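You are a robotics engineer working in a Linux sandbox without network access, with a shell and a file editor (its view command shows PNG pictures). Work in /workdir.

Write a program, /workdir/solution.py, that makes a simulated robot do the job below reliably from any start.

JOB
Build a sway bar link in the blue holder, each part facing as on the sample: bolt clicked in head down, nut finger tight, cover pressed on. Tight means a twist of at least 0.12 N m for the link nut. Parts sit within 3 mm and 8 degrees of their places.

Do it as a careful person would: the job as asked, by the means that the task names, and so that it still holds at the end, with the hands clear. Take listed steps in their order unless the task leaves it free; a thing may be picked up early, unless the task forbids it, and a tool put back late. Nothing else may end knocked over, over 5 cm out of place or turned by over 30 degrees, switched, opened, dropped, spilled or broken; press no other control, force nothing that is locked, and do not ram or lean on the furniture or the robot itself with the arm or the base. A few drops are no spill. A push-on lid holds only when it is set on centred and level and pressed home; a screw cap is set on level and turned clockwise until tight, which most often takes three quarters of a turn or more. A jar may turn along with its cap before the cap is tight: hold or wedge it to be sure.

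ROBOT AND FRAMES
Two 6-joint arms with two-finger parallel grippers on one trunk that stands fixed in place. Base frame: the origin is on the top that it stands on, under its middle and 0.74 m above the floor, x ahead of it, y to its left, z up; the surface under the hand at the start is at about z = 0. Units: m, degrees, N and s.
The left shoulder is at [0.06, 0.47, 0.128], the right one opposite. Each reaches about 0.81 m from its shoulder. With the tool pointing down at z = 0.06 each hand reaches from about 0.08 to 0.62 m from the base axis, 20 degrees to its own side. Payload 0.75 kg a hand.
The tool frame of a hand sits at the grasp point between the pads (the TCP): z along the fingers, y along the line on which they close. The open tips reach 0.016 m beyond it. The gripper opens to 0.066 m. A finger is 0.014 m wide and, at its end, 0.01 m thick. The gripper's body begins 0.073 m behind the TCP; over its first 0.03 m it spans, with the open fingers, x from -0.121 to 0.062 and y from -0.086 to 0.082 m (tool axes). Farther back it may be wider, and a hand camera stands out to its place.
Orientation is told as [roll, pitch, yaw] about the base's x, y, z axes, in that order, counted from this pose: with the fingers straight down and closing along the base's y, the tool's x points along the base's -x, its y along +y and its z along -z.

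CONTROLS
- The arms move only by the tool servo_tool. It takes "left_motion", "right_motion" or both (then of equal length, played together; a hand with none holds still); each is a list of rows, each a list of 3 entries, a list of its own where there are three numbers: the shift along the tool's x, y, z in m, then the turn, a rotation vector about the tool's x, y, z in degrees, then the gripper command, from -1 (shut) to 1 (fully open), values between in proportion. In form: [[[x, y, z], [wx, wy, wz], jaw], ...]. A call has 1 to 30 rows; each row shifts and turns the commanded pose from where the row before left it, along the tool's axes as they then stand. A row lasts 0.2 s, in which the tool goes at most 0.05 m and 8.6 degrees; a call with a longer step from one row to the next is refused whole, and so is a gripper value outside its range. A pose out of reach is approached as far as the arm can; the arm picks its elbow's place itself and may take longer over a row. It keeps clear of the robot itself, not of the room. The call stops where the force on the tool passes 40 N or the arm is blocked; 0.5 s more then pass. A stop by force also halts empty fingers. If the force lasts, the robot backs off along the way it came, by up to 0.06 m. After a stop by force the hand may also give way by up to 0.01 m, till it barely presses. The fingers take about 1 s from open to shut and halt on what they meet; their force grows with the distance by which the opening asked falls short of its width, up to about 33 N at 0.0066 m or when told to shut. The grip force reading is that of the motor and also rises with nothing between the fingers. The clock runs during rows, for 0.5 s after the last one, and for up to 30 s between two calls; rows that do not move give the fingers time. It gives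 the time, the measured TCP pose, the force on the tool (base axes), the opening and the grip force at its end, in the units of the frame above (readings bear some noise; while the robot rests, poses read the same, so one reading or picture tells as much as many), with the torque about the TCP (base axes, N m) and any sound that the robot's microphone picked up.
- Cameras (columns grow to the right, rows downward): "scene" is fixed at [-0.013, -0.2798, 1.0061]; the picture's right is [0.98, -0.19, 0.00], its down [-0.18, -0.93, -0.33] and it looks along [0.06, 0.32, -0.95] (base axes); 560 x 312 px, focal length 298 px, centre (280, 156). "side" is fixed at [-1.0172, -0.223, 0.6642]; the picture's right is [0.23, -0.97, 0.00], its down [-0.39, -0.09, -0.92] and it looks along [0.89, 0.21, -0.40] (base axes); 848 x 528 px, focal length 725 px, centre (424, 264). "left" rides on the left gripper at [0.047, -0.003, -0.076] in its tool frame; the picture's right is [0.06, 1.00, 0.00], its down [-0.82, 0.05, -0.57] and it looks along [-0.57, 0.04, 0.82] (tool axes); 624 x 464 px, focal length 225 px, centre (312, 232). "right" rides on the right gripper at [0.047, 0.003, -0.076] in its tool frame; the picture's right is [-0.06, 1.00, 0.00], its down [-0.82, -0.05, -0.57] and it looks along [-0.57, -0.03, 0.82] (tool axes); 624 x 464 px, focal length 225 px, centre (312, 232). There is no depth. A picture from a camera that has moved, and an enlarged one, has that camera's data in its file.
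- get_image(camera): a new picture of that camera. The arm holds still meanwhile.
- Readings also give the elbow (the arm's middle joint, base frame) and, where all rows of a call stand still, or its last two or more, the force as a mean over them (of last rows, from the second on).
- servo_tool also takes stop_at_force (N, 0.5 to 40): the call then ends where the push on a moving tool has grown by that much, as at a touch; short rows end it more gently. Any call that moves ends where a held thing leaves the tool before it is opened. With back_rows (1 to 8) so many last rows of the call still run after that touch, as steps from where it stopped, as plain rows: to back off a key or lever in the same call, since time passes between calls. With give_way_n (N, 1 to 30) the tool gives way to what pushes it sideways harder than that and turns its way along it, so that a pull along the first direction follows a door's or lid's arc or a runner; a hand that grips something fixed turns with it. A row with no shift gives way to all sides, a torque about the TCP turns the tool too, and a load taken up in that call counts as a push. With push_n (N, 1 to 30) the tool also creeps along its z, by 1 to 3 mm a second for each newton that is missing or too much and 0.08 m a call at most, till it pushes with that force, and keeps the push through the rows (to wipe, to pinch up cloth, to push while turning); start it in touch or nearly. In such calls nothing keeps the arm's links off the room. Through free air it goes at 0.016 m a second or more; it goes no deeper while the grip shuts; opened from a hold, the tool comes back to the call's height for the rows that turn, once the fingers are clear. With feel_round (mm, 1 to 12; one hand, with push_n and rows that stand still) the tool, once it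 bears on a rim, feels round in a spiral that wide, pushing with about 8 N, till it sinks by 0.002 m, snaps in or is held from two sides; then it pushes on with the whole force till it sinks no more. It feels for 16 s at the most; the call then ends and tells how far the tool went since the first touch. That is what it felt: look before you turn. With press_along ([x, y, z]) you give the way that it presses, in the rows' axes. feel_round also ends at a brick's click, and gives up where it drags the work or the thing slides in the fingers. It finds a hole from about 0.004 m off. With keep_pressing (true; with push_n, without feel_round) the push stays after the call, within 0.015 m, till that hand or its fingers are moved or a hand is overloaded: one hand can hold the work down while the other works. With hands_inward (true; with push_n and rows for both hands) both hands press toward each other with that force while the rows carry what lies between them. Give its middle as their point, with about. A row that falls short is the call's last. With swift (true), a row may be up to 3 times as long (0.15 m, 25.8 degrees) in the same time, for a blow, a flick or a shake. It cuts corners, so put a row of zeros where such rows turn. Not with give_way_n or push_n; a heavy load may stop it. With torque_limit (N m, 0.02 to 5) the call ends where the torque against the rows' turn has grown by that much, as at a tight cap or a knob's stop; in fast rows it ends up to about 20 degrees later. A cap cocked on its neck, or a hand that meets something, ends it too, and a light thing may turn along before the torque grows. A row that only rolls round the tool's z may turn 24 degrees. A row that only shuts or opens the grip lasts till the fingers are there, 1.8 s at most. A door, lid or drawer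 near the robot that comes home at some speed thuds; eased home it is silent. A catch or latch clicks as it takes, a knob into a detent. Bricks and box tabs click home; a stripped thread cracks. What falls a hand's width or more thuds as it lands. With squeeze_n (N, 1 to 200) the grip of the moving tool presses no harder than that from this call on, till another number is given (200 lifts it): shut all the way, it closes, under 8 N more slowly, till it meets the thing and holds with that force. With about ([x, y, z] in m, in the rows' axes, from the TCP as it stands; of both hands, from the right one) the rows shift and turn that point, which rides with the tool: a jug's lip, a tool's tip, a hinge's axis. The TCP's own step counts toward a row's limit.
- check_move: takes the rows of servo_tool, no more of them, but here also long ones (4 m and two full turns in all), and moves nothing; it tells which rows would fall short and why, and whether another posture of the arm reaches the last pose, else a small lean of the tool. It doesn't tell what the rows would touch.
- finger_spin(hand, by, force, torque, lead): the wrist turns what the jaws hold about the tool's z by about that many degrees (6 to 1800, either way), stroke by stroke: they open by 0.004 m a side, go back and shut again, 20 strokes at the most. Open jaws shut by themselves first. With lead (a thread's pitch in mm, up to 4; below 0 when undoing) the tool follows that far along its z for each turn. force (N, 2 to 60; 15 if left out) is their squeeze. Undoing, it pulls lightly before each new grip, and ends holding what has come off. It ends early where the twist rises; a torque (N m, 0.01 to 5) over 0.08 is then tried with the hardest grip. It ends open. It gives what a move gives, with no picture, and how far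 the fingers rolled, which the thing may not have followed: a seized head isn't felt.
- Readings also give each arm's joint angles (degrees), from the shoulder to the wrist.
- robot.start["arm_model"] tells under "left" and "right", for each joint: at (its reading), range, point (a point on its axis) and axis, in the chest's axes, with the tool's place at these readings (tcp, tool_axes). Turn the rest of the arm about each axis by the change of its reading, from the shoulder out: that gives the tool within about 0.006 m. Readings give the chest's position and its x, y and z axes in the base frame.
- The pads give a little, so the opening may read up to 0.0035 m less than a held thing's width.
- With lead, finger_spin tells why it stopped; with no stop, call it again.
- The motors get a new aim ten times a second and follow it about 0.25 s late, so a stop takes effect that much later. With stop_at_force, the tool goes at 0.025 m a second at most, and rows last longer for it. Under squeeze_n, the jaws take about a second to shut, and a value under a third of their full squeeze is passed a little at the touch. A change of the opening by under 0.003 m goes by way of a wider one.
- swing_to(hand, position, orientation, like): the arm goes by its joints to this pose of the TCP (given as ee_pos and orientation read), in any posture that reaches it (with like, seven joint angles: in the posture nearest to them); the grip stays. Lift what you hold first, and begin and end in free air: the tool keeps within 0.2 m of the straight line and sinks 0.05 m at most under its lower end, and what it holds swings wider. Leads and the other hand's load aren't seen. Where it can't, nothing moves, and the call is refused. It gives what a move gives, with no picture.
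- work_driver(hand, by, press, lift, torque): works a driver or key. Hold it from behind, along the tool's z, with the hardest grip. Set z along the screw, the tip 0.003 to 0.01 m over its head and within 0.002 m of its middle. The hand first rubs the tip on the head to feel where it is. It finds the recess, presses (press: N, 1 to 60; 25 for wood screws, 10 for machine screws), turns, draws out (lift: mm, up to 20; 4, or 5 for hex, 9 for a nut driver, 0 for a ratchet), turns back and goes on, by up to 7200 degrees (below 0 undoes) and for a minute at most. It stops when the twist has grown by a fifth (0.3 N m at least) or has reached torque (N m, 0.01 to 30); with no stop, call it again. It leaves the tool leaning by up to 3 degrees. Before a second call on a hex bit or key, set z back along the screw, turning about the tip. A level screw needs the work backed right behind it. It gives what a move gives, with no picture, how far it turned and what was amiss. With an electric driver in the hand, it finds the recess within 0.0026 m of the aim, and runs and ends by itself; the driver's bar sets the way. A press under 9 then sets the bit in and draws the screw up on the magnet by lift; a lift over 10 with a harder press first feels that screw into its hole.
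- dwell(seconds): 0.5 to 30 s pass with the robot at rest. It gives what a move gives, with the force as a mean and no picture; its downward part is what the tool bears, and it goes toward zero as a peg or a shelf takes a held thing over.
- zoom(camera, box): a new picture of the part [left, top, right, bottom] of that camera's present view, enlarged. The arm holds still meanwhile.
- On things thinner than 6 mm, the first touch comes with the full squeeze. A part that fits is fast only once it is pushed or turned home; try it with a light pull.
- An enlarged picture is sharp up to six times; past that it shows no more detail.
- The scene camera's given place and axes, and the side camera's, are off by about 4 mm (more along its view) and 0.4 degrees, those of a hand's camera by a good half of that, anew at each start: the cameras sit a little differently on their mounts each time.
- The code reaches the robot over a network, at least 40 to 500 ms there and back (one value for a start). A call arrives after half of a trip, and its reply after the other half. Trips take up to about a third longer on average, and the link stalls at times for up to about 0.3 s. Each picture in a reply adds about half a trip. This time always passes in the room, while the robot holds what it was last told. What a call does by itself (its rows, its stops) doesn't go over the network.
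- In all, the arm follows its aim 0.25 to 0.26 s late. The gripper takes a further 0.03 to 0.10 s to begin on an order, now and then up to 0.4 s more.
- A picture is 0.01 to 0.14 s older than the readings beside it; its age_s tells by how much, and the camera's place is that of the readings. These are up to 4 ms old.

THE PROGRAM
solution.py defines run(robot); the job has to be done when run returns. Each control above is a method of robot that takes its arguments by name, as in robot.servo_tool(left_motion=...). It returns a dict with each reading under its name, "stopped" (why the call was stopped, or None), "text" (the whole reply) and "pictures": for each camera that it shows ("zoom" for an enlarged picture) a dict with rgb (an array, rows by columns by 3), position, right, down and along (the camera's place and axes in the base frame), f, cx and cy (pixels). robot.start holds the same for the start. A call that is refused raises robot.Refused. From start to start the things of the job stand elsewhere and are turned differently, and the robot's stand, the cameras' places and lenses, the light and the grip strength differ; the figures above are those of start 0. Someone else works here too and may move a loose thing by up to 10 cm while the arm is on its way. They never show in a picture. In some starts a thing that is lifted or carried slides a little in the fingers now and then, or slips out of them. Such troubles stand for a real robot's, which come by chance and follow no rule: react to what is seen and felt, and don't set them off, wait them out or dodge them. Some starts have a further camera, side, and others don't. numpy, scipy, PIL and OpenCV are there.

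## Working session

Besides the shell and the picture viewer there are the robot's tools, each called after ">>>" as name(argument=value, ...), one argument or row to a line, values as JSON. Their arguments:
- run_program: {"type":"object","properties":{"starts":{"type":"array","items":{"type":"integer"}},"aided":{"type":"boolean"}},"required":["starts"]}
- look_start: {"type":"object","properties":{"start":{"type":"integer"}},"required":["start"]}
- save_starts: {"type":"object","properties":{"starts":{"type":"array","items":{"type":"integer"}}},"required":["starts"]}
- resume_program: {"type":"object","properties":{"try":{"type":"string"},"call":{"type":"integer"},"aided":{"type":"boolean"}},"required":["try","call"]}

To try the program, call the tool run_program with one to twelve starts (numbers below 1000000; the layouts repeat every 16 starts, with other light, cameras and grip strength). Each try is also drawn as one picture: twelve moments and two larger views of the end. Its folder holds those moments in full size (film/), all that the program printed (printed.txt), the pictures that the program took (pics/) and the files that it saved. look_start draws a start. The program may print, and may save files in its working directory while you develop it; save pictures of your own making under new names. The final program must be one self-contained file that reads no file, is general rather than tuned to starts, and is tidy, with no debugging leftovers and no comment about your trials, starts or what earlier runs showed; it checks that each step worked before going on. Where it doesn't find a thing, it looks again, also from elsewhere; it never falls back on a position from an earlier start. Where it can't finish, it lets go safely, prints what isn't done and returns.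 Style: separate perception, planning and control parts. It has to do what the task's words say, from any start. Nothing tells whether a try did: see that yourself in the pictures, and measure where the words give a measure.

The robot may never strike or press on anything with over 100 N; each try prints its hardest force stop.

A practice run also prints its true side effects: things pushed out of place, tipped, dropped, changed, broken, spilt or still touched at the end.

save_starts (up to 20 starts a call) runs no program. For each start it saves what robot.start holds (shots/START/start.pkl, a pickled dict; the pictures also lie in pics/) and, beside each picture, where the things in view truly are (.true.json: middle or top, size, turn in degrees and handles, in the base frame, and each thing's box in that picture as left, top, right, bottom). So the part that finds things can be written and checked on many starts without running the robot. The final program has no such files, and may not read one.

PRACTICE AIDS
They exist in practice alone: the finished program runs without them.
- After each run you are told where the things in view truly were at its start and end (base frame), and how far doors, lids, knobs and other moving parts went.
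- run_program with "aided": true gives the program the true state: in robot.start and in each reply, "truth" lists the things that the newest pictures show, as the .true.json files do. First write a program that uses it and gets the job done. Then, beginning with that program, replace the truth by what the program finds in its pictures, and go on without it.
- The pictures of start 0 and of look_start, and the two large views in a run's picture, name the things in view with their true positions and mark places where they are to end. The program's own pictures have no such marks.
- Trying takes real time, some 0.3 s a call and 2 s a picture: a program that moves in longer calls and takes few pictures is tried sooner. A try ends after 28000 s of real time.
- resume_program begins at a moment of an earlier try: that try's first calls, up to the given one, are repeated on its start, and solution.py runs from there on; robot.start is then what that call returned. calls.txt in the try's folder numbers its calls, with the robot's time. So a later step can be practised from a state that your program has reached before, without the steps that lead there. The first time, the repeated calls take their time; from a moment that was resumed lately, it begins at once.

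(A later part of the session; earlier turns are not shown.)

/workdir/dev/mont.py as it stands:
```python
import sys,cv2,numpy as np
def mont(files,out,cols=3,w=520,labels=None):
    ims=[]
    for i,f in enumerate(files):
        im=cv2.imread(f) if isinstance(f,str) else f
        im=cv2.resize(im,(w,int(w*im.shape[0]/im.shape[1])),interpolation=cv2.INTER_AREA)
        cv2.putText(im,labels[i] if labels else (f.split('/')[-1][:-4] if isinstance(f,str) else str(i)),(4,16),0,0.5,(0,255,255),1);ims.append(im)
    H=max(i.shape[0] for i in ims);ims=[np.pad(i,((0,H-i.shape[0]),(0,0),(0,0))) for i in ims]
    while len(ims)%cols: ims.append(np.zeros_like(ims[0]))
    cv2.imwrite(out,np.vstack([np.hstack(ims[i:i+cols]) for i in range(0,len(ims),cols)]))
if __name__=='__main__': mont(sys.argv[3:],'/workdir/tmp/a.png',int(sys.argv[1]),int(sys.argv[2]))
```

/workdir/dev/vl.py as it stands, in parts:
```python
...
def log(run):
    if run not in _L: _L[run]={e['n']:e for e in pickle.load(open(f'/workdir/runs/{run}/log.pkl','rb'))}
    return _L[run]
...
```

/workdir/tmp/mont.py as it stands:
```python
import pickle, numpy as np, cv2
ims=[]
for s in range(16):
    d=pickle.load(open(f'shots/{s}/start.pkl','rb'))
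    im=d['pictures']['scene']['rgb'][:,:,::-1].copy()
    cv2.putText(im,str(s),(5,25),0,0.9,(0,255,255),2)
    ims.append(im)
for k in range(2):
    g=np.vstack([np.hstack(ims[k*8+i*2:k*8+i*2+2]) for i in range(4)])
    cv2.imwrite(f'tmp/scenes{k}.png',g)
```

```bash
cd /workdir/src; cat m_skills.py; cd ../dev; cat xlib.py y2.py y3.py vl.py mk.sh
```

```text
# ======================================================================
# Control: taking parts and setting them down
# ======================================================================

FOUND, SURE = 0.3, 0.5


class Handling:
    """Picks parts up, keeps track of them in the hand, and sets them down."""

    def __init__(self, rig):
        self.rig, self.scene, self.eyes, self.planner = rig, rig.scene, rig.eyes, rig.planner

    def missed(self, part):
        part.misses += 1
        part.examined = part.peg is not None
        if part.peg is None or part.misses > 1:
            self.scene.forget(part)
        return Stuck(f"a {part.kind.name} is not where it was seen")

    def examine(self, part):
        """Tell from close by how a loose part lies."""
        hand = self.rig.look_at(part.pose.p, 10 * DEG, 0.04 + part.kind.half, 50 * DEG * part.misses)
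        view = self.eyes.at(hand.side, corners(part.kind.shape, part.pose), 15 * MM)
        fit = self.scene.study(view, part)
        note('examined', part.kind.name, part.pose.p * 1000, part.pose.axis, '->', fit.pose.p * 1000, fit.pose.axis, [(round(f.score, 2), round(angle_between(f.pose.axis, UP) / DEG)) for f in best_fit.all])
        if fit.score < FOUND:
            raise self.missed(part)
        part.pose, part.doubt, part.examined = fit.pose, 1.5 * MM, True

    def refit(self, hand, grasp, reach):
        """Fit the part of a grasp in an enlarged picture, near where it is believed to be."""
        part = grasp.part
        kind = part.kind
        shape, target = (BOLT_END, part.pose * BOLT_TIP) if kind is BOLT else (kind.shape, part.pose)
        view = self.eyes.at(hand.side, corners(shape, target), reach + 3 * MM)
        prior = spread((5 * MM, 5 * MM, 1.5 * MM), (1 if kind is BOLT else 4) * DEG, 20 * DEG, target.axis)
        fit = best_of(locate(view, shape, start, prior, reach, keep=2) for start in spins(shape, target))
        pose = fit.pose * target.inv * part.pose
        note('refit', kind.name, round(fit.score, 2), pose.minus(part.pose) * np.repeat([1000, 1 / DEG], 3), pose.p * 1000)
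        if fit.score < FOUND:
            raise self.missed(part)
        if kind is NUT:
            grasp.R = rot_z(wrap(pose.minus(part.pose)[5], 60 * DEG)) @ grasp.R
        part.pose = pose

    def take(self, grasp):
        hand, part = self.rig.hands[grasp.side], grasp.part
        note('TAKE', part.kind.name, part.peg, grasp.side, 'cost %.1f clearance %.0f bite %.1f' % (grasp.cost, grasp.clearance / MM, grasp.bite / MM), 'axis', grasp.R[:, 2])
        hand.set_opening(grasp.opening)
        self.rig.travel(hand, grasp.backed(HOVER))
        self.refit(hand, grasp, 8 * MM)
        above = grasp.bite + 4 * MM + min(part.kind.half - grasp.along, 12 * MM)
        hand.slide(grasp.backed(above))
        self.refit(hand, grasp, 3 * MM)
        hand.settle(grasp.backed(above), grasp.pinch, 1.2 * MM)
        hand.slide(grasp.tool)
        hand.settle(grasp.tool, grasp.pinch, 0.8 * MM, 0.8 * MM)
        hand.open(0, rest=4)
        note('gripped', round(hand.width * 1000, 1), hand.pose.inv(grasp.tool.p) * 1000)
        if not -4 * MM < hand.width - part.kind.width < 3.5 * MM:
            hand.open(grasp.opening)
            raise self.missed(part)
        hand.load = Part(part.kind, hand.pose.inv * part.pose, 0.0)
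        hand.load.pose.p[1] = 0
        self.scene.forget(part)
        hand.slide(hand.pose.moved(35 * MM * UP))
        self.check_load(hand)

    def check_load(self, hand):
        """Find how the load lies in the fingers; returns by what angle it has turned there."""
        load, kind = hand.load, hand.load.kind
        if hand.width < kind.width - 5 * MM:
            hand.load = None
            raise Stuck(f"the {kind.name} has slipped out of the fingers")
        before = load.pose
        fit, tool = self.sight_bolt(hand) if kind is BOLT else self.sight_load(hand)
        new = tool.inv * fit.pose
        note('load', round(fit.score, 2), new.minus(before) * np.repeat([1000, 1 / DEG], 3), new.p * 1000, new.axis / DEG)
        if fit.score < FOUND:
            raise Stuck(f"the {kind.name} is not seen in the fingers")
        load.pose = new
        return angle_between(new.axis, before.axis)

    def sight_load(self, hand):
        load, kind = hand.load, hand.load.kind
        hiders = [hidden_by(BOLT.shape, part.pose) for part in self.scene.stack[:1]]
        view = self.eyes.at(hand.side, corners(kind.shape, hand.pose * load.pose), 6 * MM)
        fit = fit_held(view, kind.shape, hand.pose * load.pose, hiders)
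        if fit.score < SURE:
            note('   unsure', round(fit.score, 2))
            pivot = hand.pose * Pose(None, (PAD_X, 0, min(load.pose.p[2], TIP_Z - 4 * MM)))
            fit = best_of([fit, fit_swivelled(view, kind, hand.pose * load.pose, pivot, hiders)])
        return fit, hand.pose

    def sight_bolt(self, hand):
        load = hand.load
        view = self.eyes.at(hand.side, corners(BOLT_END, hand.pose * load.pose * BOLT_TIP), 6 * MM)
        fit = fit_held(view, BOLT_END, hand.pose * load.pose * BOLT_TIP)
        if fit.score > FOUND:
            note('   end', round(fit.score, 2), hand.pose.inv(fit.pose.p) * 1000)
            held = Pose(load.pose.R, hand.pose.inv(fit.pose.p)) * BOLT_TIP.inv
            for reach in (8 * MM, 30 * MM):
                view = self.eyes.at(hand.side, (hand.pose * held)([(0, 0, -0.079)]), 12 * MM + reach)
                fit = fit_head(view, hand.pose * held, reach)
                if fit.score > FOUND:
                    break
        return fit, hand.pose

    def let_go(self, hand):
        hand.open(hand.width + 12 * MM)
        hand.load = None

    def set_down(self, hand, step):
        tool, load = self.planner.setting(hand, step), hand.load
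        note('SET DOWN', tool.p * 1000, 'axis', tool.axis, 'tilt', step.tilt(tool * load.pose) / DEG)
        self.rig.travel(hand, tool.moved(0.035 * UP), 12 * MM)
        hand.slide(tool.moved(3 * MM * UP))
        hand.settle(tool, load.pose.p, 3 * MM, 1 * MM)
        pose = hand.pose * load.pose
        self.let_go(hand)
        self.scene.parts.append(Part(load.kind, pose, 5 * MM))
        hand.slide(hand.pose.moved(0.04 * UP))

    def fetch(self, step):
        """Take a part for a step, turning it over first if need be; returns the hand's offer of it."""
        for _ in range(12):
            hand = next((hand for hand in self.rig.hands.values() if hand.load), None)
            part = self.planner.choose(step)
            if hand:
                offer = self.planner.offer(hand.side, hand.load, step)
                if offer:
                    return hand, offer
                self.set_down(hand, step)
            elif part is None:
                raise Stuck(f"no {step.kind.name} is found")
            elif not part.examined:
                self.examine(part)
            else:
                grasp = self.planner.direct_grasp(part, step) or self.planner.turning_grasp(part, step)
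                if grasp is None:
                    part.misses, part.examined = part.misses + 1, False
                    raise Stuck(f"neither hand can get at a {part.kind.name}")
                self.take(grasp)
        raise Stuck(f"the {step.kind.name} could not be turned the right way up")


# ======================================================================
# Control: building the link
# ======================================================================

SEEK = [0.35 * MM * np.sqrt(max(k - 2, 0)) * heading(2.4 * k) for k in range(14)]


class Builder:
    """Puts the parts in their places on the link, and checks that they are there."""

    def __init__(self, rig):
        self.rig, self.scene, self.eyes, self.planner = rig, rig.scene, rig.eyes, rig.planner
        self.handling = Handling(rig)

    def sight_tip(self, hand, offer):
        """Aim an offer at the bolt's tip as the hand's own camera sees it."""
        self.rig.travel(hand, self.planner.tip_lookout(hand, offer, self.eyes.lens(hand.side)), 10 * MM)
        self.handling.check_load(hand)
        end = Pose(None, flat(offer.place) + (BOLT_TOP - BOLT_END.high[2]) * UP)
        view = self.eyes.at(hand.side, corners(BOLT_END, end), 6 * MM)
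        fit = locate(view, BOLT_END, end, spread((3 * MM, 3 * MM, 1.5 * MM), 1 * DEG, 20 * DEG), 5 * MM,
                     self.rig.hiders(hand, self.scene.stack[:1]), keep=3)
        tip = fit.pose(BOLT_END.high[2] * UP)
        note('tip', round(fit.score, 2), fit.count, (tip - offer.seat.p) * 1000 + offer.seat.p[2] * 1000 * UP, 'ray', unit(tip - view.pose.p))
        if fit.score < FOUND:
            raise Stuck("the bolt's tip is not seen")
        offer.place = tip + (offer.step.entry - BOLT_TOP) * UP

    def sight_pocket(self, hand, offer):
        """Aim an offer at the holder's pocket as the hand's own camera sees it."""
        self.rig.travel(hand, offer.tool(12 * MM), 8 * MM)
        self.rig.sight_fixture(hand, "holder")
        self.handling.check_load(hand)
        holder = self.scene.fixture("holder")
        offer.seat, offer.place = offer.step.seat(holder), holder.p + offer.step.entry * UP
        view = self.eyes.at(hand.side, [offer.place], 20 * MM)  #D
        fit = fit_edges(view, HOLDER, holder, spread((1 * MM, 1 * MM, 0.1 * MM), 0.1 * DEG, 0.3 * DEG), hiders=self.rig.hiders(hand))  #D
        note('boss', round(fit.score, 2), fit.count, (fit.pose.p - holder.p) * 1000)

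    def depth(self, hand, offer):
        return offer.place[2] - hand.pose(offer.mouth)[2]

    def hover(self, hand, offer, shift=0.0):
        """Hold the load just over its entry, where the shoulder alone will lower it in."""
        for looks in range(4):
            goal = hand.raised(offer.tool().moved(shift), 4 * MM, offer.mouth)
            if norm(goal(offer.mouth) - hand.pose(offer.mouth)) > 6 * MM:
                hand.slide(hand.raised(goal, 3 * MM, offer.mouth))
            if not hand.settle(goal, offer.mouth, (0.65 if looks else 0.4) * MM, (2 if looks else 1.5) * MM) and looks:
                return
            self.keep_hold(hand)

    def keep_hold(self, hand):
        if self.handling.check_load(hand) > 8 * DEG:
            raise Stuck(f"the {hand.load.kind.name} has turned in the fingers")

    def enter(self, hand, offer, is_in, presses):
        """Lower the load until it has gone in; where it bears on the rim, lift it and try again."""
        for shift in SEEK:
            self.hover(hand, offer, shift)
            hand.sink(6 * MM - self.depth(hand, offer), offer.mouth)
            note('sunk', (hand.pose(offer.mouth) - offer.place) * 1000)
            for press in presses:
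                if self.depth(hand, offer) > 2 * MM and not is_in():
                    hand.sink(press * MM, offer.mouth)
                    note('pressed', press, (hand.pose(offer.mouth) - offer.place) * 1000, hand.force)
            if is_in():
                return
            hand.sink(-4 * MM - self.depth(hand, offer), offer.mouth)
            self.keep_hold(hand)
        raise Stuck(f"the {offer.step.kind.name} does not go in")

    def release(self, hand, offer, height):
        self.handling.let_go(hand)
        self.scene.stack.append(Part(offer.step.kind, offer.seat, 0.0))
        hand.slide(offer.tool(height))

    def in_place(self, step):
        """Whether a picture shows the step's part in its place and facing the right way."""
        seat = step.seat(self.scene.fixture("holder"))
        hand = self.rig.look_at(seat.p, 25 * DEG, 0.1)
        view = self.eyes.at(hand.side, corners(step.kind.shape, seat), 8 * MM)
        fit = locate(view, step.kind.shape, seat, spread(2 * MM, 3 * DEG, 20 * DEG), 5 * MM, self.rig.hiders(hand, self.scene.stack[len(self.scene.stack) - 1:]), keep=2)
        note('SEATED', step.kind.name, round(fit.score, 2), (fit.pose.p - seat.p) * 1000, fit.pose.axis / DEG)
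        return fit.score > FOUND

    def clicked(self):
        return [sound for sound in self.rig.link.sounds if sound in ("snap", "pop")][-1:] == ["snap"]

    def seat_bolt(self, hand, offer):
        self.sight_pocket(hand, offer)
        self.enter(hand, offer, self.clicked, (7, 10, 13))
        self.release(hand, offer, 25 * MM)

    def thread_on(self, hand, offer):
        self.sight_tip(hand, offer)
        deepest = self.planner.deepest(hand, offer)
        self.enter(hand, offer, lambda: self.depth(hand, offer) > 7 * MM, (6, 7, 9))
        self.keep_hold(hand)
        while deepest - self.depth(hand, offer) > 4 * MM:
            depth = self.depth(hand, offer)
            hand.slide(offer.tool(-min(deepest, depth + 25 * MM)), free=False)
            note('down', (hand.pose(offer.mouth) - offer.place) * 1000)
            if self.depth(hand, offer) < depth + 2 * MM:
                break
        self.release(hand, offer, 8 * MM)

    def mount(self, step):
        hand, offer = self.handling.fetch(step)
        note('OFFER', hand.side, 'cost %.1f' % offer.cost, joints_for(hand.side, offer.tool()) / DEG)
        checkpoint(self.rig, 'held ' + step.kind.name)  #D
        {BOLT: self.seat_bolt}.get(step.kind, self.thread_on)(hand, offer)
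        if step.kind is not BOLT:
            self.in_place(step)


import time,pickle,os,sys,traceback,io
np.set_printoptions(precision=2,suppress=True,linewidth=200)
class Log:
    def __init__(s,robot): s.r=robot;s.L=[];s.start=robot.start;s.Refused=robot.Refused;s.n=0;s.tag=None;s.truth=robot.start.get('truth');s.clock=0
    def __getattr__(s,n):
        def f(**k):
            t=time.time();s.n+=1
            try: r=getattr(s.r,n)(**k)
            except s.Refused as e: note('REFUSED',n,e);raise
            e={kk:v for kk,v in r.items() if kk!='pictures'}
            e['cams']={c:{kk:v for kk,v in p.items() if kk!='rgb'} for c,p in r.get('pictures',{}).items()}
            for c,p in r.get('pictures',{}).items(): cv2.imwrite('im_%04d.png'%s.n,p['rgb'][:,:,::-1])
            if r.get('truth'): s.truth=r['truth']
            s.clock=r.get('clock',s.clock)
            s.L.append(dict(n=s.n,fn=n,args=k,r=e,wall=time.time()-t,t0=t,tag=s.tag))
            return r
        return f
    def save(s): pickle.dump(s.L,open('log.pkl','wb'))
LOG=None
def note(*a):
    with open('notes.txt','a') as f: print('[%d]'%(LOG.n if LOG else 0),*a,file=f)
def _named(): return {k:v for k,v in globals().items() if isinstance(v,(Kind,Shape,type)) and (not isinstance(v,type) or v.__module__==__name__)}
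class _P(pickle.Pickler):
    def persistent_id(s,o):
        if o is LOG: return 'LOG'
        if isinstance(o,(Kind,Shape,type)):
            for k,v in _named().items():
                if v is o: return k
class _U(pickle.Unpickler):
    def persistent_load(s,k): return globals()[k]
def checkpoint(obj,tag=''):
    def slim(v): v.blurred={}
    for v in getattr(obj,'rig',obj).eyes.lenses.values(): slim(v)
    with open('ck_%04d.pkl'%LOG.n,'wb') as f: _P(f).dump(obj)
    note('CHECKPOINT',tag,'t=%.0f'%LOG.clock);LOG.save()
def restore(run,n):
    if LOG: LOG.n=n
    return _U(open('/workdir/runs/%s/ck_%04d.pkl'%(run,n),'rb')).load()
def run(robot):
    global LOG
    LOG=L=Log(robot)
    try: main(L)
    except Exception: note(traceback.format_exc());print(traceback.format_exc()[-500:])
    finally: L.save()
def tr(name,near=None):
    return [(t['centre'],t.get('tilt'),t.get('foot_top_z'),t['yaw']) for t in LOG.truth or [] if name in t['name'] and (near is None or norm(flat(np.array(t['centre'])-near))<0.03)]
def refoot(rig,foot):
    c=rig.calibration;c.footing={'left':np.zeros(3),'right':np.r_[foot,0]*MM}
    c.told_mount['right'].p[:2]=(0.047,0.0029)
    for s in c.sightings:
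        if s.source=='right': s.q=joints_for('right',s.told*c.told_mount['right'].inv)
    c.solve();c.solve();h=rig.hands['right']
    h.q=joints_for('right',tool_at('right',h.q).moved(c.footing['right']));h.aim=joints_for('right',tool_at('right',h.aim).moved(c.footing['right']))
    for p,st in zip(rig.scene.stack,STEPS): p.pose=st.seat(rig.scene.fixture('holder'))
    rig.scene.expect_pegged_parts()
def quiet():
    global note
    old=note
    def note(*a):
        if a[0] not in ('   nudge',): old(*a)
def brief(r): return ' | '.join(l for l in r['text'].splitlines() if not re.match(r'(left|right)_|chest|clock|(left|right) joints',l))[:700]
def which(robot,runs):
    """find the run whose checkpoint has the same joint readings"""
    best=[]
    for run,n in runs:
        rig=restore(run,n);best.append((sum(np.abs(rig.hands[s].q-joints_for(s,told_pose(robot.start,s))).sum() for s in SIDES),run,n))
    _,run,n=min(best);return restore(run,n)
def steps(rig,last=10):
    B=Builder(rig)
    for step in STEPS[len(rig.scene.stack):last]:
        for attempt in range(3):
            try: B.mount(step);break
            except Stuck as e:
                note('STUCK',e)
                if any(h.load for h in rig.hands.values()):
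                    for h in rig.hands.values():
                        if h.load: h.rise(15*MM)
                    continue
                for h in rig.hands.values():
                    if h.pose.p[2]<0.15 or h.adrift: h.rise(0.04)
                rig.survey()
        else: return
        checkpoint(rig,'mounted '+step.kind.name)
def sample_pic(rig):
    if rig.scene.sample is None: note('NO SAMPLE');return
    try:
        h=rig.look_at(rig.scene.sample+0.1*UP,40*DEG,0.16);rig.eyes.at(h.side,[rig.scene.sample,rig.scene.sample+0.19*UP],15*MM);note('SAMPLEPIC')
    except Stuck as e: note('sample',e)
def nut_cover(rig,variant):
    B=Builder(rig);sc=rig.scene
    hand,offer=B.handling.fetch(STEPS[10]);side=hand.side
    note('OFFER',side,offer.cost,joints_for(side,offer.tool())/DEG)
    B.sight_tip(hand,offer)
    pos=lambda: (hand.pose(offer.mouth)-offer.place)*1000
    def pic():
        v=rig.eyes.at(hand.side,corners(WASHER.shape,Pose(None,offer.place)),2*MM);note('   pic',pos(),tr('link nut'),tr('cover'),tr('link bolt'))
    B.hover(hand,offer);pic()
    hand.sink(5*MM-B.depth(hand,offer),offer.mouth);note('sunk',pos(),hand.force);pic()
    if variant:
        for k in range(2):
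            hand.drive([hand.aim+np.eye(6)[5]*min(70*DEG,(160*DEG-hand.aim[5]))],0.04);note('turned',pos(),hand.force);pic()
    for k in range(5):
        r=hand.spin(900,lead=1.5,torque=0.2)
        note(r['clock'],brief(r),hand.q/DEG,hand.width,hand.force,r[side+'_wrist_torque'],[k for k in r if not k.startswith(('left','right'))]);pic()
    hand.load=None;sc.stack.append(Part(NUT,offer.seat,0.0));hand.open(hand.width+8*MM);hand.rise(30*MM)
    checkpoint(rig,'nut')
    B.in_place(STEPS[10])
    hand,offer=B.handling.fetch(STEPS[11]);side=hand.side
    note('OFFER',side,offer.cost,joints_for(side,offer.tool())/DEG)
    B.sight_tip(hand,offer)
    goal=hand.raised(offer.tool(),9*MM,offer.mouth);hand.slide(hand.raised(goal,3*MM,offer.mouth));hand.settle(goal,offer.mouth,0.4*MM,1.5*MM);B.keep_hold(hand);hand.settle(goal,offer.mouth,0.6*MM,1.5*MM)
    n=len(rig.link.sounds)
    for d in (0,4,8,11,14,18,23,29):
        hand.sink(d*MM-B.depth(hand,offer),offer.mouth);note('sink',d,pos(),hand.force);pic()
        if len(rig.link.sounds)>n: break
    B.release(hand,offer,20*MM);B.in_place(STEPS[11]);note(tr('cover'),tr('link nut'))
    for h in rig.hands.values(): rig.park(h)
def main(robot):
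    quiet();rig=Rig(robot);rig.get_bearings();sc=rig.scene
    note({k:sc.fixture(k).p*1000 for k in sc.fixtures},rig.calibration.footing['right']*1000)
    sample_pic(rig)
    steps(rig)
    if len(sc.stack)==10: nut_cover(rig,sc.fixture('holder').p[1]>0.02)
import pickle,glob,sys,json,time
import os
for _f in sorted(os.listdir('/workdir/src')):
    if _f.endswith('.py'): exec(compile(open('/workdir/src/'+_f).read(),_f,'exec'))
from mont import mont
np.set_printoptions(precision=2,suppress=True,linewidth=200)
_L={}
def log(run):
    if run not in _L: _L[run]={e['n']:e for e in pickle.load(open(f'/workdir/runs/{run}/log.pkl','rb'))}
    return _L[run]
def view(run,n):
    c=dict(list(log(run)[n]['r']['cams'].values())[0]);c['rgb']=cv2.imread(f'/workdir/runs/{run}/im_{n:04d}.png')[:,:,::-1]
    return View(c,log(run)[n]['args']['camera'])
def draw(v,items,k=2,crop=True,hiders=()):
    im=cv2.resize(v.rgb[:,:,::-1],None,fx=k,fy=k,interpolation=cv2.INTER_CUBIC);U=[]
    for sh,po in items:
        P,uv,n=visible_edges(v,sh,po,hiders);U.append(uv)
        for u in uv: cv2.circle(im,tuple(int(round((x*k-0.5)*16)) for x in u),14,(0,255,0),-1,cv2.LINE_AA,4)
    if crop and len(np.vstack(U)):
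        U=np.vstack(U)*k;c=(U.min(0)+U.max(0))/2;r=max((U.max(0)-U.min(0)).max()*0.58,30)
        im=cv2.getRectSubPix(im,(int(2*r),int(2*r)),tuple(map(float,c)))
    return im
def shapefit(make,x0,obs,free,prior=None,sc=(5,3,2,1.5,1.2,1.2)):
    """obs: list of [view,pose]; make(dict)->Shape"""
    x=dict(x0)
    for s in sc:
        sh=make(x);Js=[];n=len(free);rows=[]
        for i,o in enumerate(obs):
            v,po=o[:2];P,uv,nr=visible_edges(v,sh,po,spacing=3);f,w=find_edges(v,uv,nr,s)
            J=np.zeros((len(P),n+6*len(obs)));J[:,n+6*i:n+6*i+6]=edge_jacobian(v,P,nr,po.p)
            for j,k in enumerate(free):
                y=dict(x);y[k]+=0.02;P2,uv2,n2=visible_edges(v,make(y),po,spacing=3)
                from scipy.spatial import cKDTree
                d,ix=cKDTree(np.c_[P2,n2*0.002]).query(np.c_[P,nr*0.002])
                dd=((uv2[ix]-uv)*(nr+n2[ix])/2).sum(1)/0.02;dd[d>0.0006]=0;dd[np.abs(dd)>2*v.f/v.pose.inv(po.p)[2]*MM]=0;J[:,j]=dd
            rows.append((J,f,w))
        J,f,w=(np.concatenate(z) for z in zip(*rows));st=np.zeros(J.shape[1])
        pr=np.diag(np.r_[np.ones(n)*3,np.tile([1e3,1e3,1e3,100,100,100],len(obs))])
        for _ in range(8):
            W=w/(1+((f-J@st)/(0.6*s))**2)**2;H=J.T@(J*W[:,None])+pr;st=np.linalg.solve(H,J.T@(W*f))
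        for j,k in enumerate(free): x[k]+=st[j]
        for i,o in enumerate(obs): o[1]=o[1].nudged(st[n+6*i:n+6*i+6])
    sd=np.sqrt(np.diag(np.linalg.inv(H)))[:n]
    print({k:(round(float(x[k]),2),round(float(s),2)) for k,s in zip(free,sd)},'score',np.mean(w*np.exp(-0.5*(f-J@st)**2)))
    return x
def heat(v,po,rmax,z0,z1,st=0.1,rmin=3):
    a=np.linspace(0,2*np.pi,90,endpoint=False);rs=np.arange(rmin,rmax,st);zs=np.arange(z0,z1,st)
    b=cv2.GaussianBlur(v.tone,(0,0),0.8);gx,gy=(cv2.Sobel(b,cv2.CV_32F,*d)/8 for d in ((1,0),(0,1)));g=np.sqrt((gx**2+gy**2).sum(2));g=(g/(g+0.3)).astype(np.float32)
    H=[]
    for z in zs:
        P=np.stack([rs[:,None]*np.cos(a),rs[:,None]*np.sin(a),np.full((len(rs),len(a)),z)],-1)*MM
        uv=(v.pixels(po(P))-0.5).astype(np.float32);H.append(cv2.remap(g,uv[...,0],uv[...,1],cv2.INTER_LINEAR).mean(1))
    H=np.array(H);pk=np.argwhere(H==cv2.dilate(H,np.ones((9,7))));pk=pk[np.argsort(-H[pk[:,0],pk[:,1]])][:10]
    return H,[(round(float(rs[j]),2),round(float(zs[i]),2),round(float(H[i,j]),2)) for i,j in pk]
def pv(run,n):
    c=json.load(open(f'/workdir/runs/{run}/pics/{n}.json'));c['rgb']=cv2.imread(f'/workdir/runs/{run}/pics/{n}.png')[:,:,::-1];return View(c)
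def truth(s):
    T={}
    for f in glob.glob(f'/workdir/shots/{s%16}/pics/*.true.json'):
        for t in json.load(open(f))['things']: T[(t['name'],tuple(t['centre']))]=t
    return list(T.values())

def start(s): return pickle.load(open(f'/workdir/shots/{s}/start.pkl','rb'))
def tboards(s):
    o={}
    for t in truth(s):
        if t['name']=='bolt board': o['bolt board']=Pose(rot_z(t['yaw']*DEG),t['centre'][:2]+[0])
        if t['name']=='link nut':
            R=rot_z((t['yaw']+180)*DEG);o['nut board']=Pose(R,flat(t['centre'])-R@np.array([-0.03,0.065,0]))
    return o
def mosaic(run):
    c=pickle.load(open(f'/workdir/runs/{run}/mosaic.pkl','rb'));c['rgb']=cv2.imread(f'/workdir/runs/{run}/mosaic.png')[:,:,::-1];v=View(c,'scene');v.blind=v.rgb.max(2)==0;return v
def note(*a): print(*a)
_src=open('/workdir/dev/xlib.py').read()
exec(_src[_src.index('def _named'):_src.index('def checkpoint')]);LOG=None
def restore(run,n): return _U(open('/workdir/runs/%s/ck_%04d.pkl'%(run,n),'rb')).load()
#!/bin/bash
cd /workdir/dev; (echo "import os;os.environ['OPENBLAS_NUM_THREADS']='1'"; cat ../src/*.py xlib.py $@) > ../solution.py; python3 -m pyflakes ../solution.py 2>/dev/null | grep -v 'imported but' ; python3 -c "import ast;ast.parse(open('../solution.py').read())"
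```

```bash
cd /workdir/runs/029_start46; grep -n -A40 'TAKE nut' notes.txt | cut -c1-420 | head -70; cd /workdir/dev; python3 - <<'E'
from vl import *
L=log('029_start46')
for n,e in L.items():
    if e['fn']=='finger_spin': print(n,e['args']);print(e['r']['text']);
E
```

```text
256:[383] TAKE nut ('nut board', 3) right cost 1.4 clearance 7 bite 2.5 axis [ 0.  0. -1.]
257-[385] refit nut 0.67 [ 0.66  0.33  0.08 -0.24 -0.05 -0.37] [   2.96 -229.32   23.08]
258-[387] refit nut 0.66 [ 0.13  0.37  0.28  0.06 -0.07  0.  ] [   3.1  -228.96   23.36]
259-[387] settled 0 [ 0.48 -0.46 -0.87] 0.43 [-0.12 -0.07 -0.27]
260-[390] settled 2 [-0.31 -0.65  0.26] 0.81 [-0.08 -0.47  0.31]
261-[391] gripped 16.5 [ 0.77  0.62 -0.45]
262-[393] load 0.64 [-0.   -0.13  0.28 -0.48 -0.29 -0.  ] [ 0.88 -0.13 14.04] [ -0.35  -0.02 -57.29]
263-[393] OFFER right 1.0929176565584602 [83.23 23.61 61.66 -0.04 94.38  3.23]
264-[395] load 0.65 [ 0.02  0.01  0.01 -0.2  -0.05 -0.07] [ 0.89 -0.12 14.05] [ -0.29  -0.22 -57.29]
265-[396] tip 0.66 152 [ -0.6   -0.12 186.99] ray [ 0.07  0.39 -0.92]
266-[402] settled 5 [ 0.4   0.35 -1.42] 0.41 [ 0.09 -0.28 -0.2 ]
267-[403] load 0.63 [ 0.01 -0.01  0.    0.19  0.15  0.12] [ 0.9  -0.13 14.05] [ -0.44  -0.03 -57.29]
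268-[403] settled 0 [ 0.31  0.14 -1.45] 0.29 [ 0.27 -0.07 -0.13]
269-[404]    pic [-0.38 -0.73  5.56] [([0.12, -0.001, 0.195], 0, [0.191, 0.199], -130.0)] [([0.222, -0.174, 0.009], 0, [0.0, 0.017], 76.0)] [([0.12, 0.0, 0.104], 0, [0.022, 0.186], -89.0)]
270-[405] sunk [-0.28 -0.12 -2.6 ] [ -1.6 -12.5   2.3]
271-[406]    pic [ 0.18  0.19 -2.55] [([0.12, 0.0, 0.187], 0, [0.183, 0.191], -130.0)] [([0.222, -0.174, 0.009], 0, [0.0, 0.017], 76.0)] [([0.12, 0.0, 0.104], 0, [0.022, 0.186], -89.0)]
272-[407] 867.6 fingers rolled: 157.0 | strokes: 5 | stopped: the arm has no room for the strokes [ 82.99  24.71  61.14  -1.24  96.41 164.76] 0.0166 [1.3 5.4 4.2] [-0.27, 0.18, 0.04] ['stopped', 'text', 'clock', 'chest position', 'chest axes', 'fingers rolled', 'strokes', 'truth', 'pictures']
273-[408]    pic [-0.73 -1.67 -3.02] [([0.12, 0.0, 0.186], 0, [0.182, 0.19], 70.0)] [([0.222, -0.174, 0.009], 0, [0.0, 0.017], 76.0)] [([0.12, 0.0, 0.104], 0, [0.022, 0.186], -89.0)]
274-[409] 903.4 stopped: the force on the tool changed by as much as was asked; the commanded pose is now the measured one | fingers rolled: 0.0 | strokes: 0 [ 82.93  27.29  47.31  -1.25 107.81 175.15] 0.0659 [ -2.5 -14.8 -11.4] [0.43, 0.03, 0.05] ['stopped', 'text', 'clock', 'chest position', 'chest axes', 'fingers rolled', 'strokes', 'truth', 'pictures']
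275-[410]    pic [ 0.26 -1.15 47.33] [([0.12, 0.0, 0.186], 0, [0.182, 0.19], 70.0)] [([0.222, -0.174, 0.009], 0, [0.0, 0.017], 76.0)] [([0.12, 0.0, 0.104], 0, [0.022, 0.186], -89.0)]
276-[411] 908.7 fingers rolled: 0.0 | strokes: 0 | stopped: the jaws are shut, and hold nothing [ 82.73  27.32  46.59  -1.12 108.21 175.38] 0.0002 [ 0.4 -1.3 -1.1] [0.13, 0.06, -0.05] ['stopped', 'text', 'clock', 'chest position', 'chest axes', 'fingers rolled', 'strokes', 'truth', 'pictures']
277-[412]    pic [ 1.45 -1.21 50.47] [([0.12, 0.0, 0.186], 0, [0.182, 0.19], 70.0)] [([0.222, -0.174, 0.009], 0, [0.0, 0.017], 76.0)] [([0.12, 0.0, 0.104], 0, [0.022, 0.186], -89.0)]
278-[413] 911.6 fingers rolled: 0.0 | strokes: 0 | stopped: the jaws are shut, and hold nothing [ 82.75  27.2   46.76  -1.21 108.06 175.38] 0.0002 [ 0.4 -0.6 -0.3] [0.1, 0.06, 0.0] ['stopped', 'text', 'clock', 'chest position', 'chest axes', 'fingers rolled', 'strokes', 'truth', 'pictures']
279-[414]    pic [ 1.55 -1.3  50.66] [([0.12, 0.0, 0.186], 0, [0.182, 0.19], 70.0)] [([0.222, -0.174, 0.009], 0, [0.0, 0.017], 76.0)] [([0.12, 0.0, 0.104], 0, [0.022, 0.186], -89.0)]
280-[415] 914.5 fingers rolled: 0.0 | strokes: 0 | stopped: the jaws are shut, and hold nothing [ 82.75  27.21  46.72  -1.21 108.09 175.38] 0.0002 [-0.1  0.9 -1.6] [0.11, 0.08, 0.01] ['stopped', 'text', 'clock', 'chest position', 'chest axes', 'fingers rolled', 'strokes', 'truth', 'pictures']
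281-[416]    pic [ 1.57 -1.28 50.85] [([0.12, 0.0, 0.186], 0, [0.182, 0.19], 70.0)] [([0.222, -0.174, 0.009], 0, [0.0, 0.017], 76.0)] [([0.12, 0.0, 0.104], 0, [0.022, 0.186], -89.0)]
282-[419] CHECKPOINT nut t=921
283-[421] SEATED nut 0.21 [-3.26  2.14  5.09] [-0.59 -0.89 57.29]
284-[423] examined cover [ 219.26 -173.12    8.54] [-0.    0.01  1.  ] -> [ 220.42 -172.44   11.25] [-0. -0.  1.] [(0.79, 0), (0.42, 9), (0.42, 7), (0.22, 177), (0.2, 101)]
285-[423] TAKE cover None right cost 0.6 clearance 7 bite 4.0 axis [ 0.07  0.16 -0.98]
286-[425] refit cover 0.73 [ 0.01  0.22  0.21 -0.11 -0.02 -0.  ] [ 220.42 -172.22   11.47]
287-[427] refit cover 0.71 [ 0.09  0.08 -0.38 -0.05  0.02  0.  ] [ 220.52 -172.14   11.09]
288-[427] settled 0 [-1.15 -0.01 -1.72] 1.0 [-0.12  0.03 -0.02]
289-[430] settled 2 [ 0.43  0.49 -0.23] 0.78 [ 0.21 -0.12 -0.05]
290-[431] gripped 25.0 [-0.42  0.97  0.51]
291-[433] load 0.74 [-0.09 -0.09  0.26 -0.15  0.17  0.03] [ 1.44 -0.09 13.48] [-10.02  -0.26 -56.41]
292-[433] OFFER right 1.1316220861204034 [83.61 15.67 74.5  -0.91 79.79  3.69]
293-[435] load 0.7 [ 0.1  -0.   -0.12 -0.29  1.65  0.04] [ 1.54 -0.09 13.36] [-11.64  -0.56 -56.1 ]
294-[436] tip 0.32 89 [ -0.82   0.59 190.8 ] ray [ 0.1   0.53 -0.84]
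295-[439] settled 2 [ 0.33 -0.08  0.43] 0.33 [ 0.3   0.46 -0.24]
296-[440] load 0.73 [ 0.08  0.   -0.07 -0.21  1.51  0.03] [ 1.62 -0.09 13.29] [-13.11  -0.77 -55.77]
407 {'hand': 'right', 'by': 900, 'lead': 1.5, 'torque': 0.2}
clock: 867.6
left_ee_pos: [0.2757, 0.4674, 0.2824]
left_orientation: [-0.4, -2.4, 1.6]
left_force: [0.3, 0.0, -0.2]
left_wrist_torque: [-0.02, 0.0, 0.01]
left_width: 0.066
left_gripper_force: 0.0
left_joint angles: [0.4, -27.7, 0.0, 105.9, 0.3, 99.3, 2.0]
left_elbow: [-0.0268, 0.4687, 0.4204]
right_ee_pos: [0.1228, -0.0019, 0.1979]
right_orientation: [0.6, -2.5, -81.9]
right_force: [1.3, 5.4, 4.2]
right_wrist_torque: [-0.27, 0.18, 0.04]
right_width: 0.0166
right_gripper_force: 14.0
right_joint angles: [82.9, 25.0, 0.0, 60.6, -1.3, 96.6, 164.6]
right_elbow: [0.0815, -0.2912, 0.3725]
chest position: [-0.0001, 0.0, 0.128]
chest axes: [[1.0, 0.0, 0.0], [0.0, 1.0, 0.0], [0.0, 0.0, 1.0]]
fingers rolled: 157.0
strokes: 5
stopped: the arm has no room for the strokes
409 {'hand': 'right', 'by': 900, 'lead': 1.5, 'torque': 0.2}
clock: 903.4
left_ee_pos: [0.2757, 0.4674, 0.2824]
left_orientation: [-0.4, -2.4, 1.6]
left_force: [-0.7, -0.2, 0.3]
left_wrist_torque: [0.02, 0.0, 0.05]
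left_width: 0.066
left_gripper_force: 0.0
left_joint angles: [0.4, -27.7, 0.0, 105.9, 0.3, 99.3, 2.0]
left_elbow: [-0.0268, 0.4687, 0.4204]
right_ee_pos: [0.1232, -0.0015, 0.2475]
right_orientation: [1.0, -2.5, -92.6]
right_force: [-2.5, -14.8, -11.4]
right_wrist_torque: [0.43, 0.03, 0.05]
right_width: 0.0659
right_gripper_force: 0.0
right_joint angles: [82.8, 27.7, 0.0, 46.6, -1.3, 108.1, 175.0]
right_elbow: [0.0829, -0.2786, 0.3658]
chest position: [-0.0001, 0.0, 0.128]
chest axes: [[1.0, 0.0, 0.0], [0.0, 1.0, 0.0], [0.0, 0.0, 1.0]]
stopped: the force on the tool changed by as much as was asked; the commanded pose is now the measured one
fingers rolled: 0.0
strokes: 0
411 {'hand': 'right', 'by': 900, 'lead': 1.5, 'torque': 0.2}
clock: 908.7
left_ee_pos: [0.2757, 0.4674, 0.2824]
left_orientation: [-0.4, -2.4, 1.6]
left_force: [0.4, 0.3, 0.1]
left_mean force: [0.01, 0.06, 0.18]
left_wrist_torque: [-0.03, 0.01, -0.01]
left_width: 0.066
left_gripper_force: 0.0
left_joint angles: [0.4, -27.7, 0.0, 105.9, 0.3, 99.3, 2.0]
left_elbow: [-0.0268, 0.4687, 0.4204]
right_ee_pos: [0.1244, -0.0015, 0.2508]
right_orientation: [0.9, -2.2, -93.0]
right_force: [0.4, -1.3, -1.1]
right_mean force: [-0.35, 0.03, -1.23]
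right_wrist_torque: [0.13, 0.06, -0.05]
right_width: 0.0002
right_gripper_force: 3.3
right_joint angles: [82.6, 27.7, 0.0, 45.9, -1.2, 108.4, 175.3]
right_elbow: [0.0845, -0.2769, 0.3657]
chest position: [-0.0001, 0.0, 0.128]
chest axes: [[1.0, 0.0, 0.0], [0.0, 1.0, 0.0], [0.0, 0.0, 1.0]]
fingers rolled: 0.0
strokes: 0
stopped: the jaws are shut, and hold nothing
413 {'hand': 'right', 'by': 900, 'lead': 1.5, 'torque': 0.2}
clock: 911.6
left_ee_pos: [0.2757, 0.4674, 0.2824]
left_orientation: [-0.4, -2.4, 1.6]
left_force: [-0.2, -0.1, 0.4]
left_mean force: [-0.13, -0.06, -0.2]
left_wrist_torque: [-0.03, 0.04, -0.02]
left_width: 0.066
left_gripper_force: 0.1
left_joint angles: [0.4, -27.7, 0.0, 105.9, 0.3, 99.3, 1.9]
left_elbow: [-0.0268, 0.4687, 0.4204]
right_ee_pos: [0.1245, -0.0016, 0.251]
right_orientation: [1.0, -2.1, -93.0]
right_force: [0.4, -0.6, -0.3]
right_mean force: [0.04, 0.33, -0.79]
right_wrist_torque: [0.1, 0.06, 0.0]
right_width: 0.0002
right_gripper_force: 3.7
right_joint angles: [82.6, 27.7, 0.0, 45.9, -1.2, 108.4, 175.3]
right_elbow: [0.0845, -0.2769, 0.3657]
chest position: [-0.0001, 0.0, 0.128]
chest axes: [[1.0, 0.0, 0.0], [0.0, 1.0, 0.0], [0.0, 0.0, 1.0]]
fingers rolled: 0.0
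strokes: 0
stopped: the jaws are shut, and hold nothing
415 {'hand': 'right', 'by': 900, 'lead': 1.5, 'torque': 0.2}
clock: 914.5
left_ee_pos: [0.2757, 0.4674, 0.2824]
left_orientation: [-0.4, -2.4, 1.6]
left_force: [-0.8, 0.0, -0.1]
left_mean force: [0.1, 0.15, -0.05]
left_wrist_torque: [0.0, 0.01, 0.02]
left_width: 0.066
left_gripper_force: 0.0
left_joint angles: [0.4, -27.7, 0.0, 105.9, 0.3, 99.3, 1.9]
left_elbow: [-0.0268, 0.4687, 0.4204]
right_ee_pos: [0.1245, -0.0016, 0.2511]
right_orientation: [1.0, -2.1, -93.0]
right_force: [-0.1, 0.9, -1.6]
right_mean force: [-0.06, 0.73, -0.74]
right_wrist_torque: [0.11, 0.08, 0.01]
right_width: 0.0002
right_gripper_force: 4.1
right_joint angles: [82.6, 27.7, 0.0, 45.9, -1.2, 108.4, 175.3]
right_elbow: [0.0849, -0.2787, 0.3681]
chest position: [-0.0001, 0.0, 0.128]
chest axes: [[1.0, 0.0, 0.0], [0.0, 1.0, 0.0], [0.0, 0.0, 1.0]]
fingers rolled: 0.0
strokes: 0
stopped: the jaws are shut, and hold nothing
```

```bash
cd /workdir/dev; python3 mont.py 3 520 ../runs/029_start43/im_0070.png ../runs/029_start46/im_0051.png ../runs/029_start51/im_0077.png
```

```text
(no output)
```

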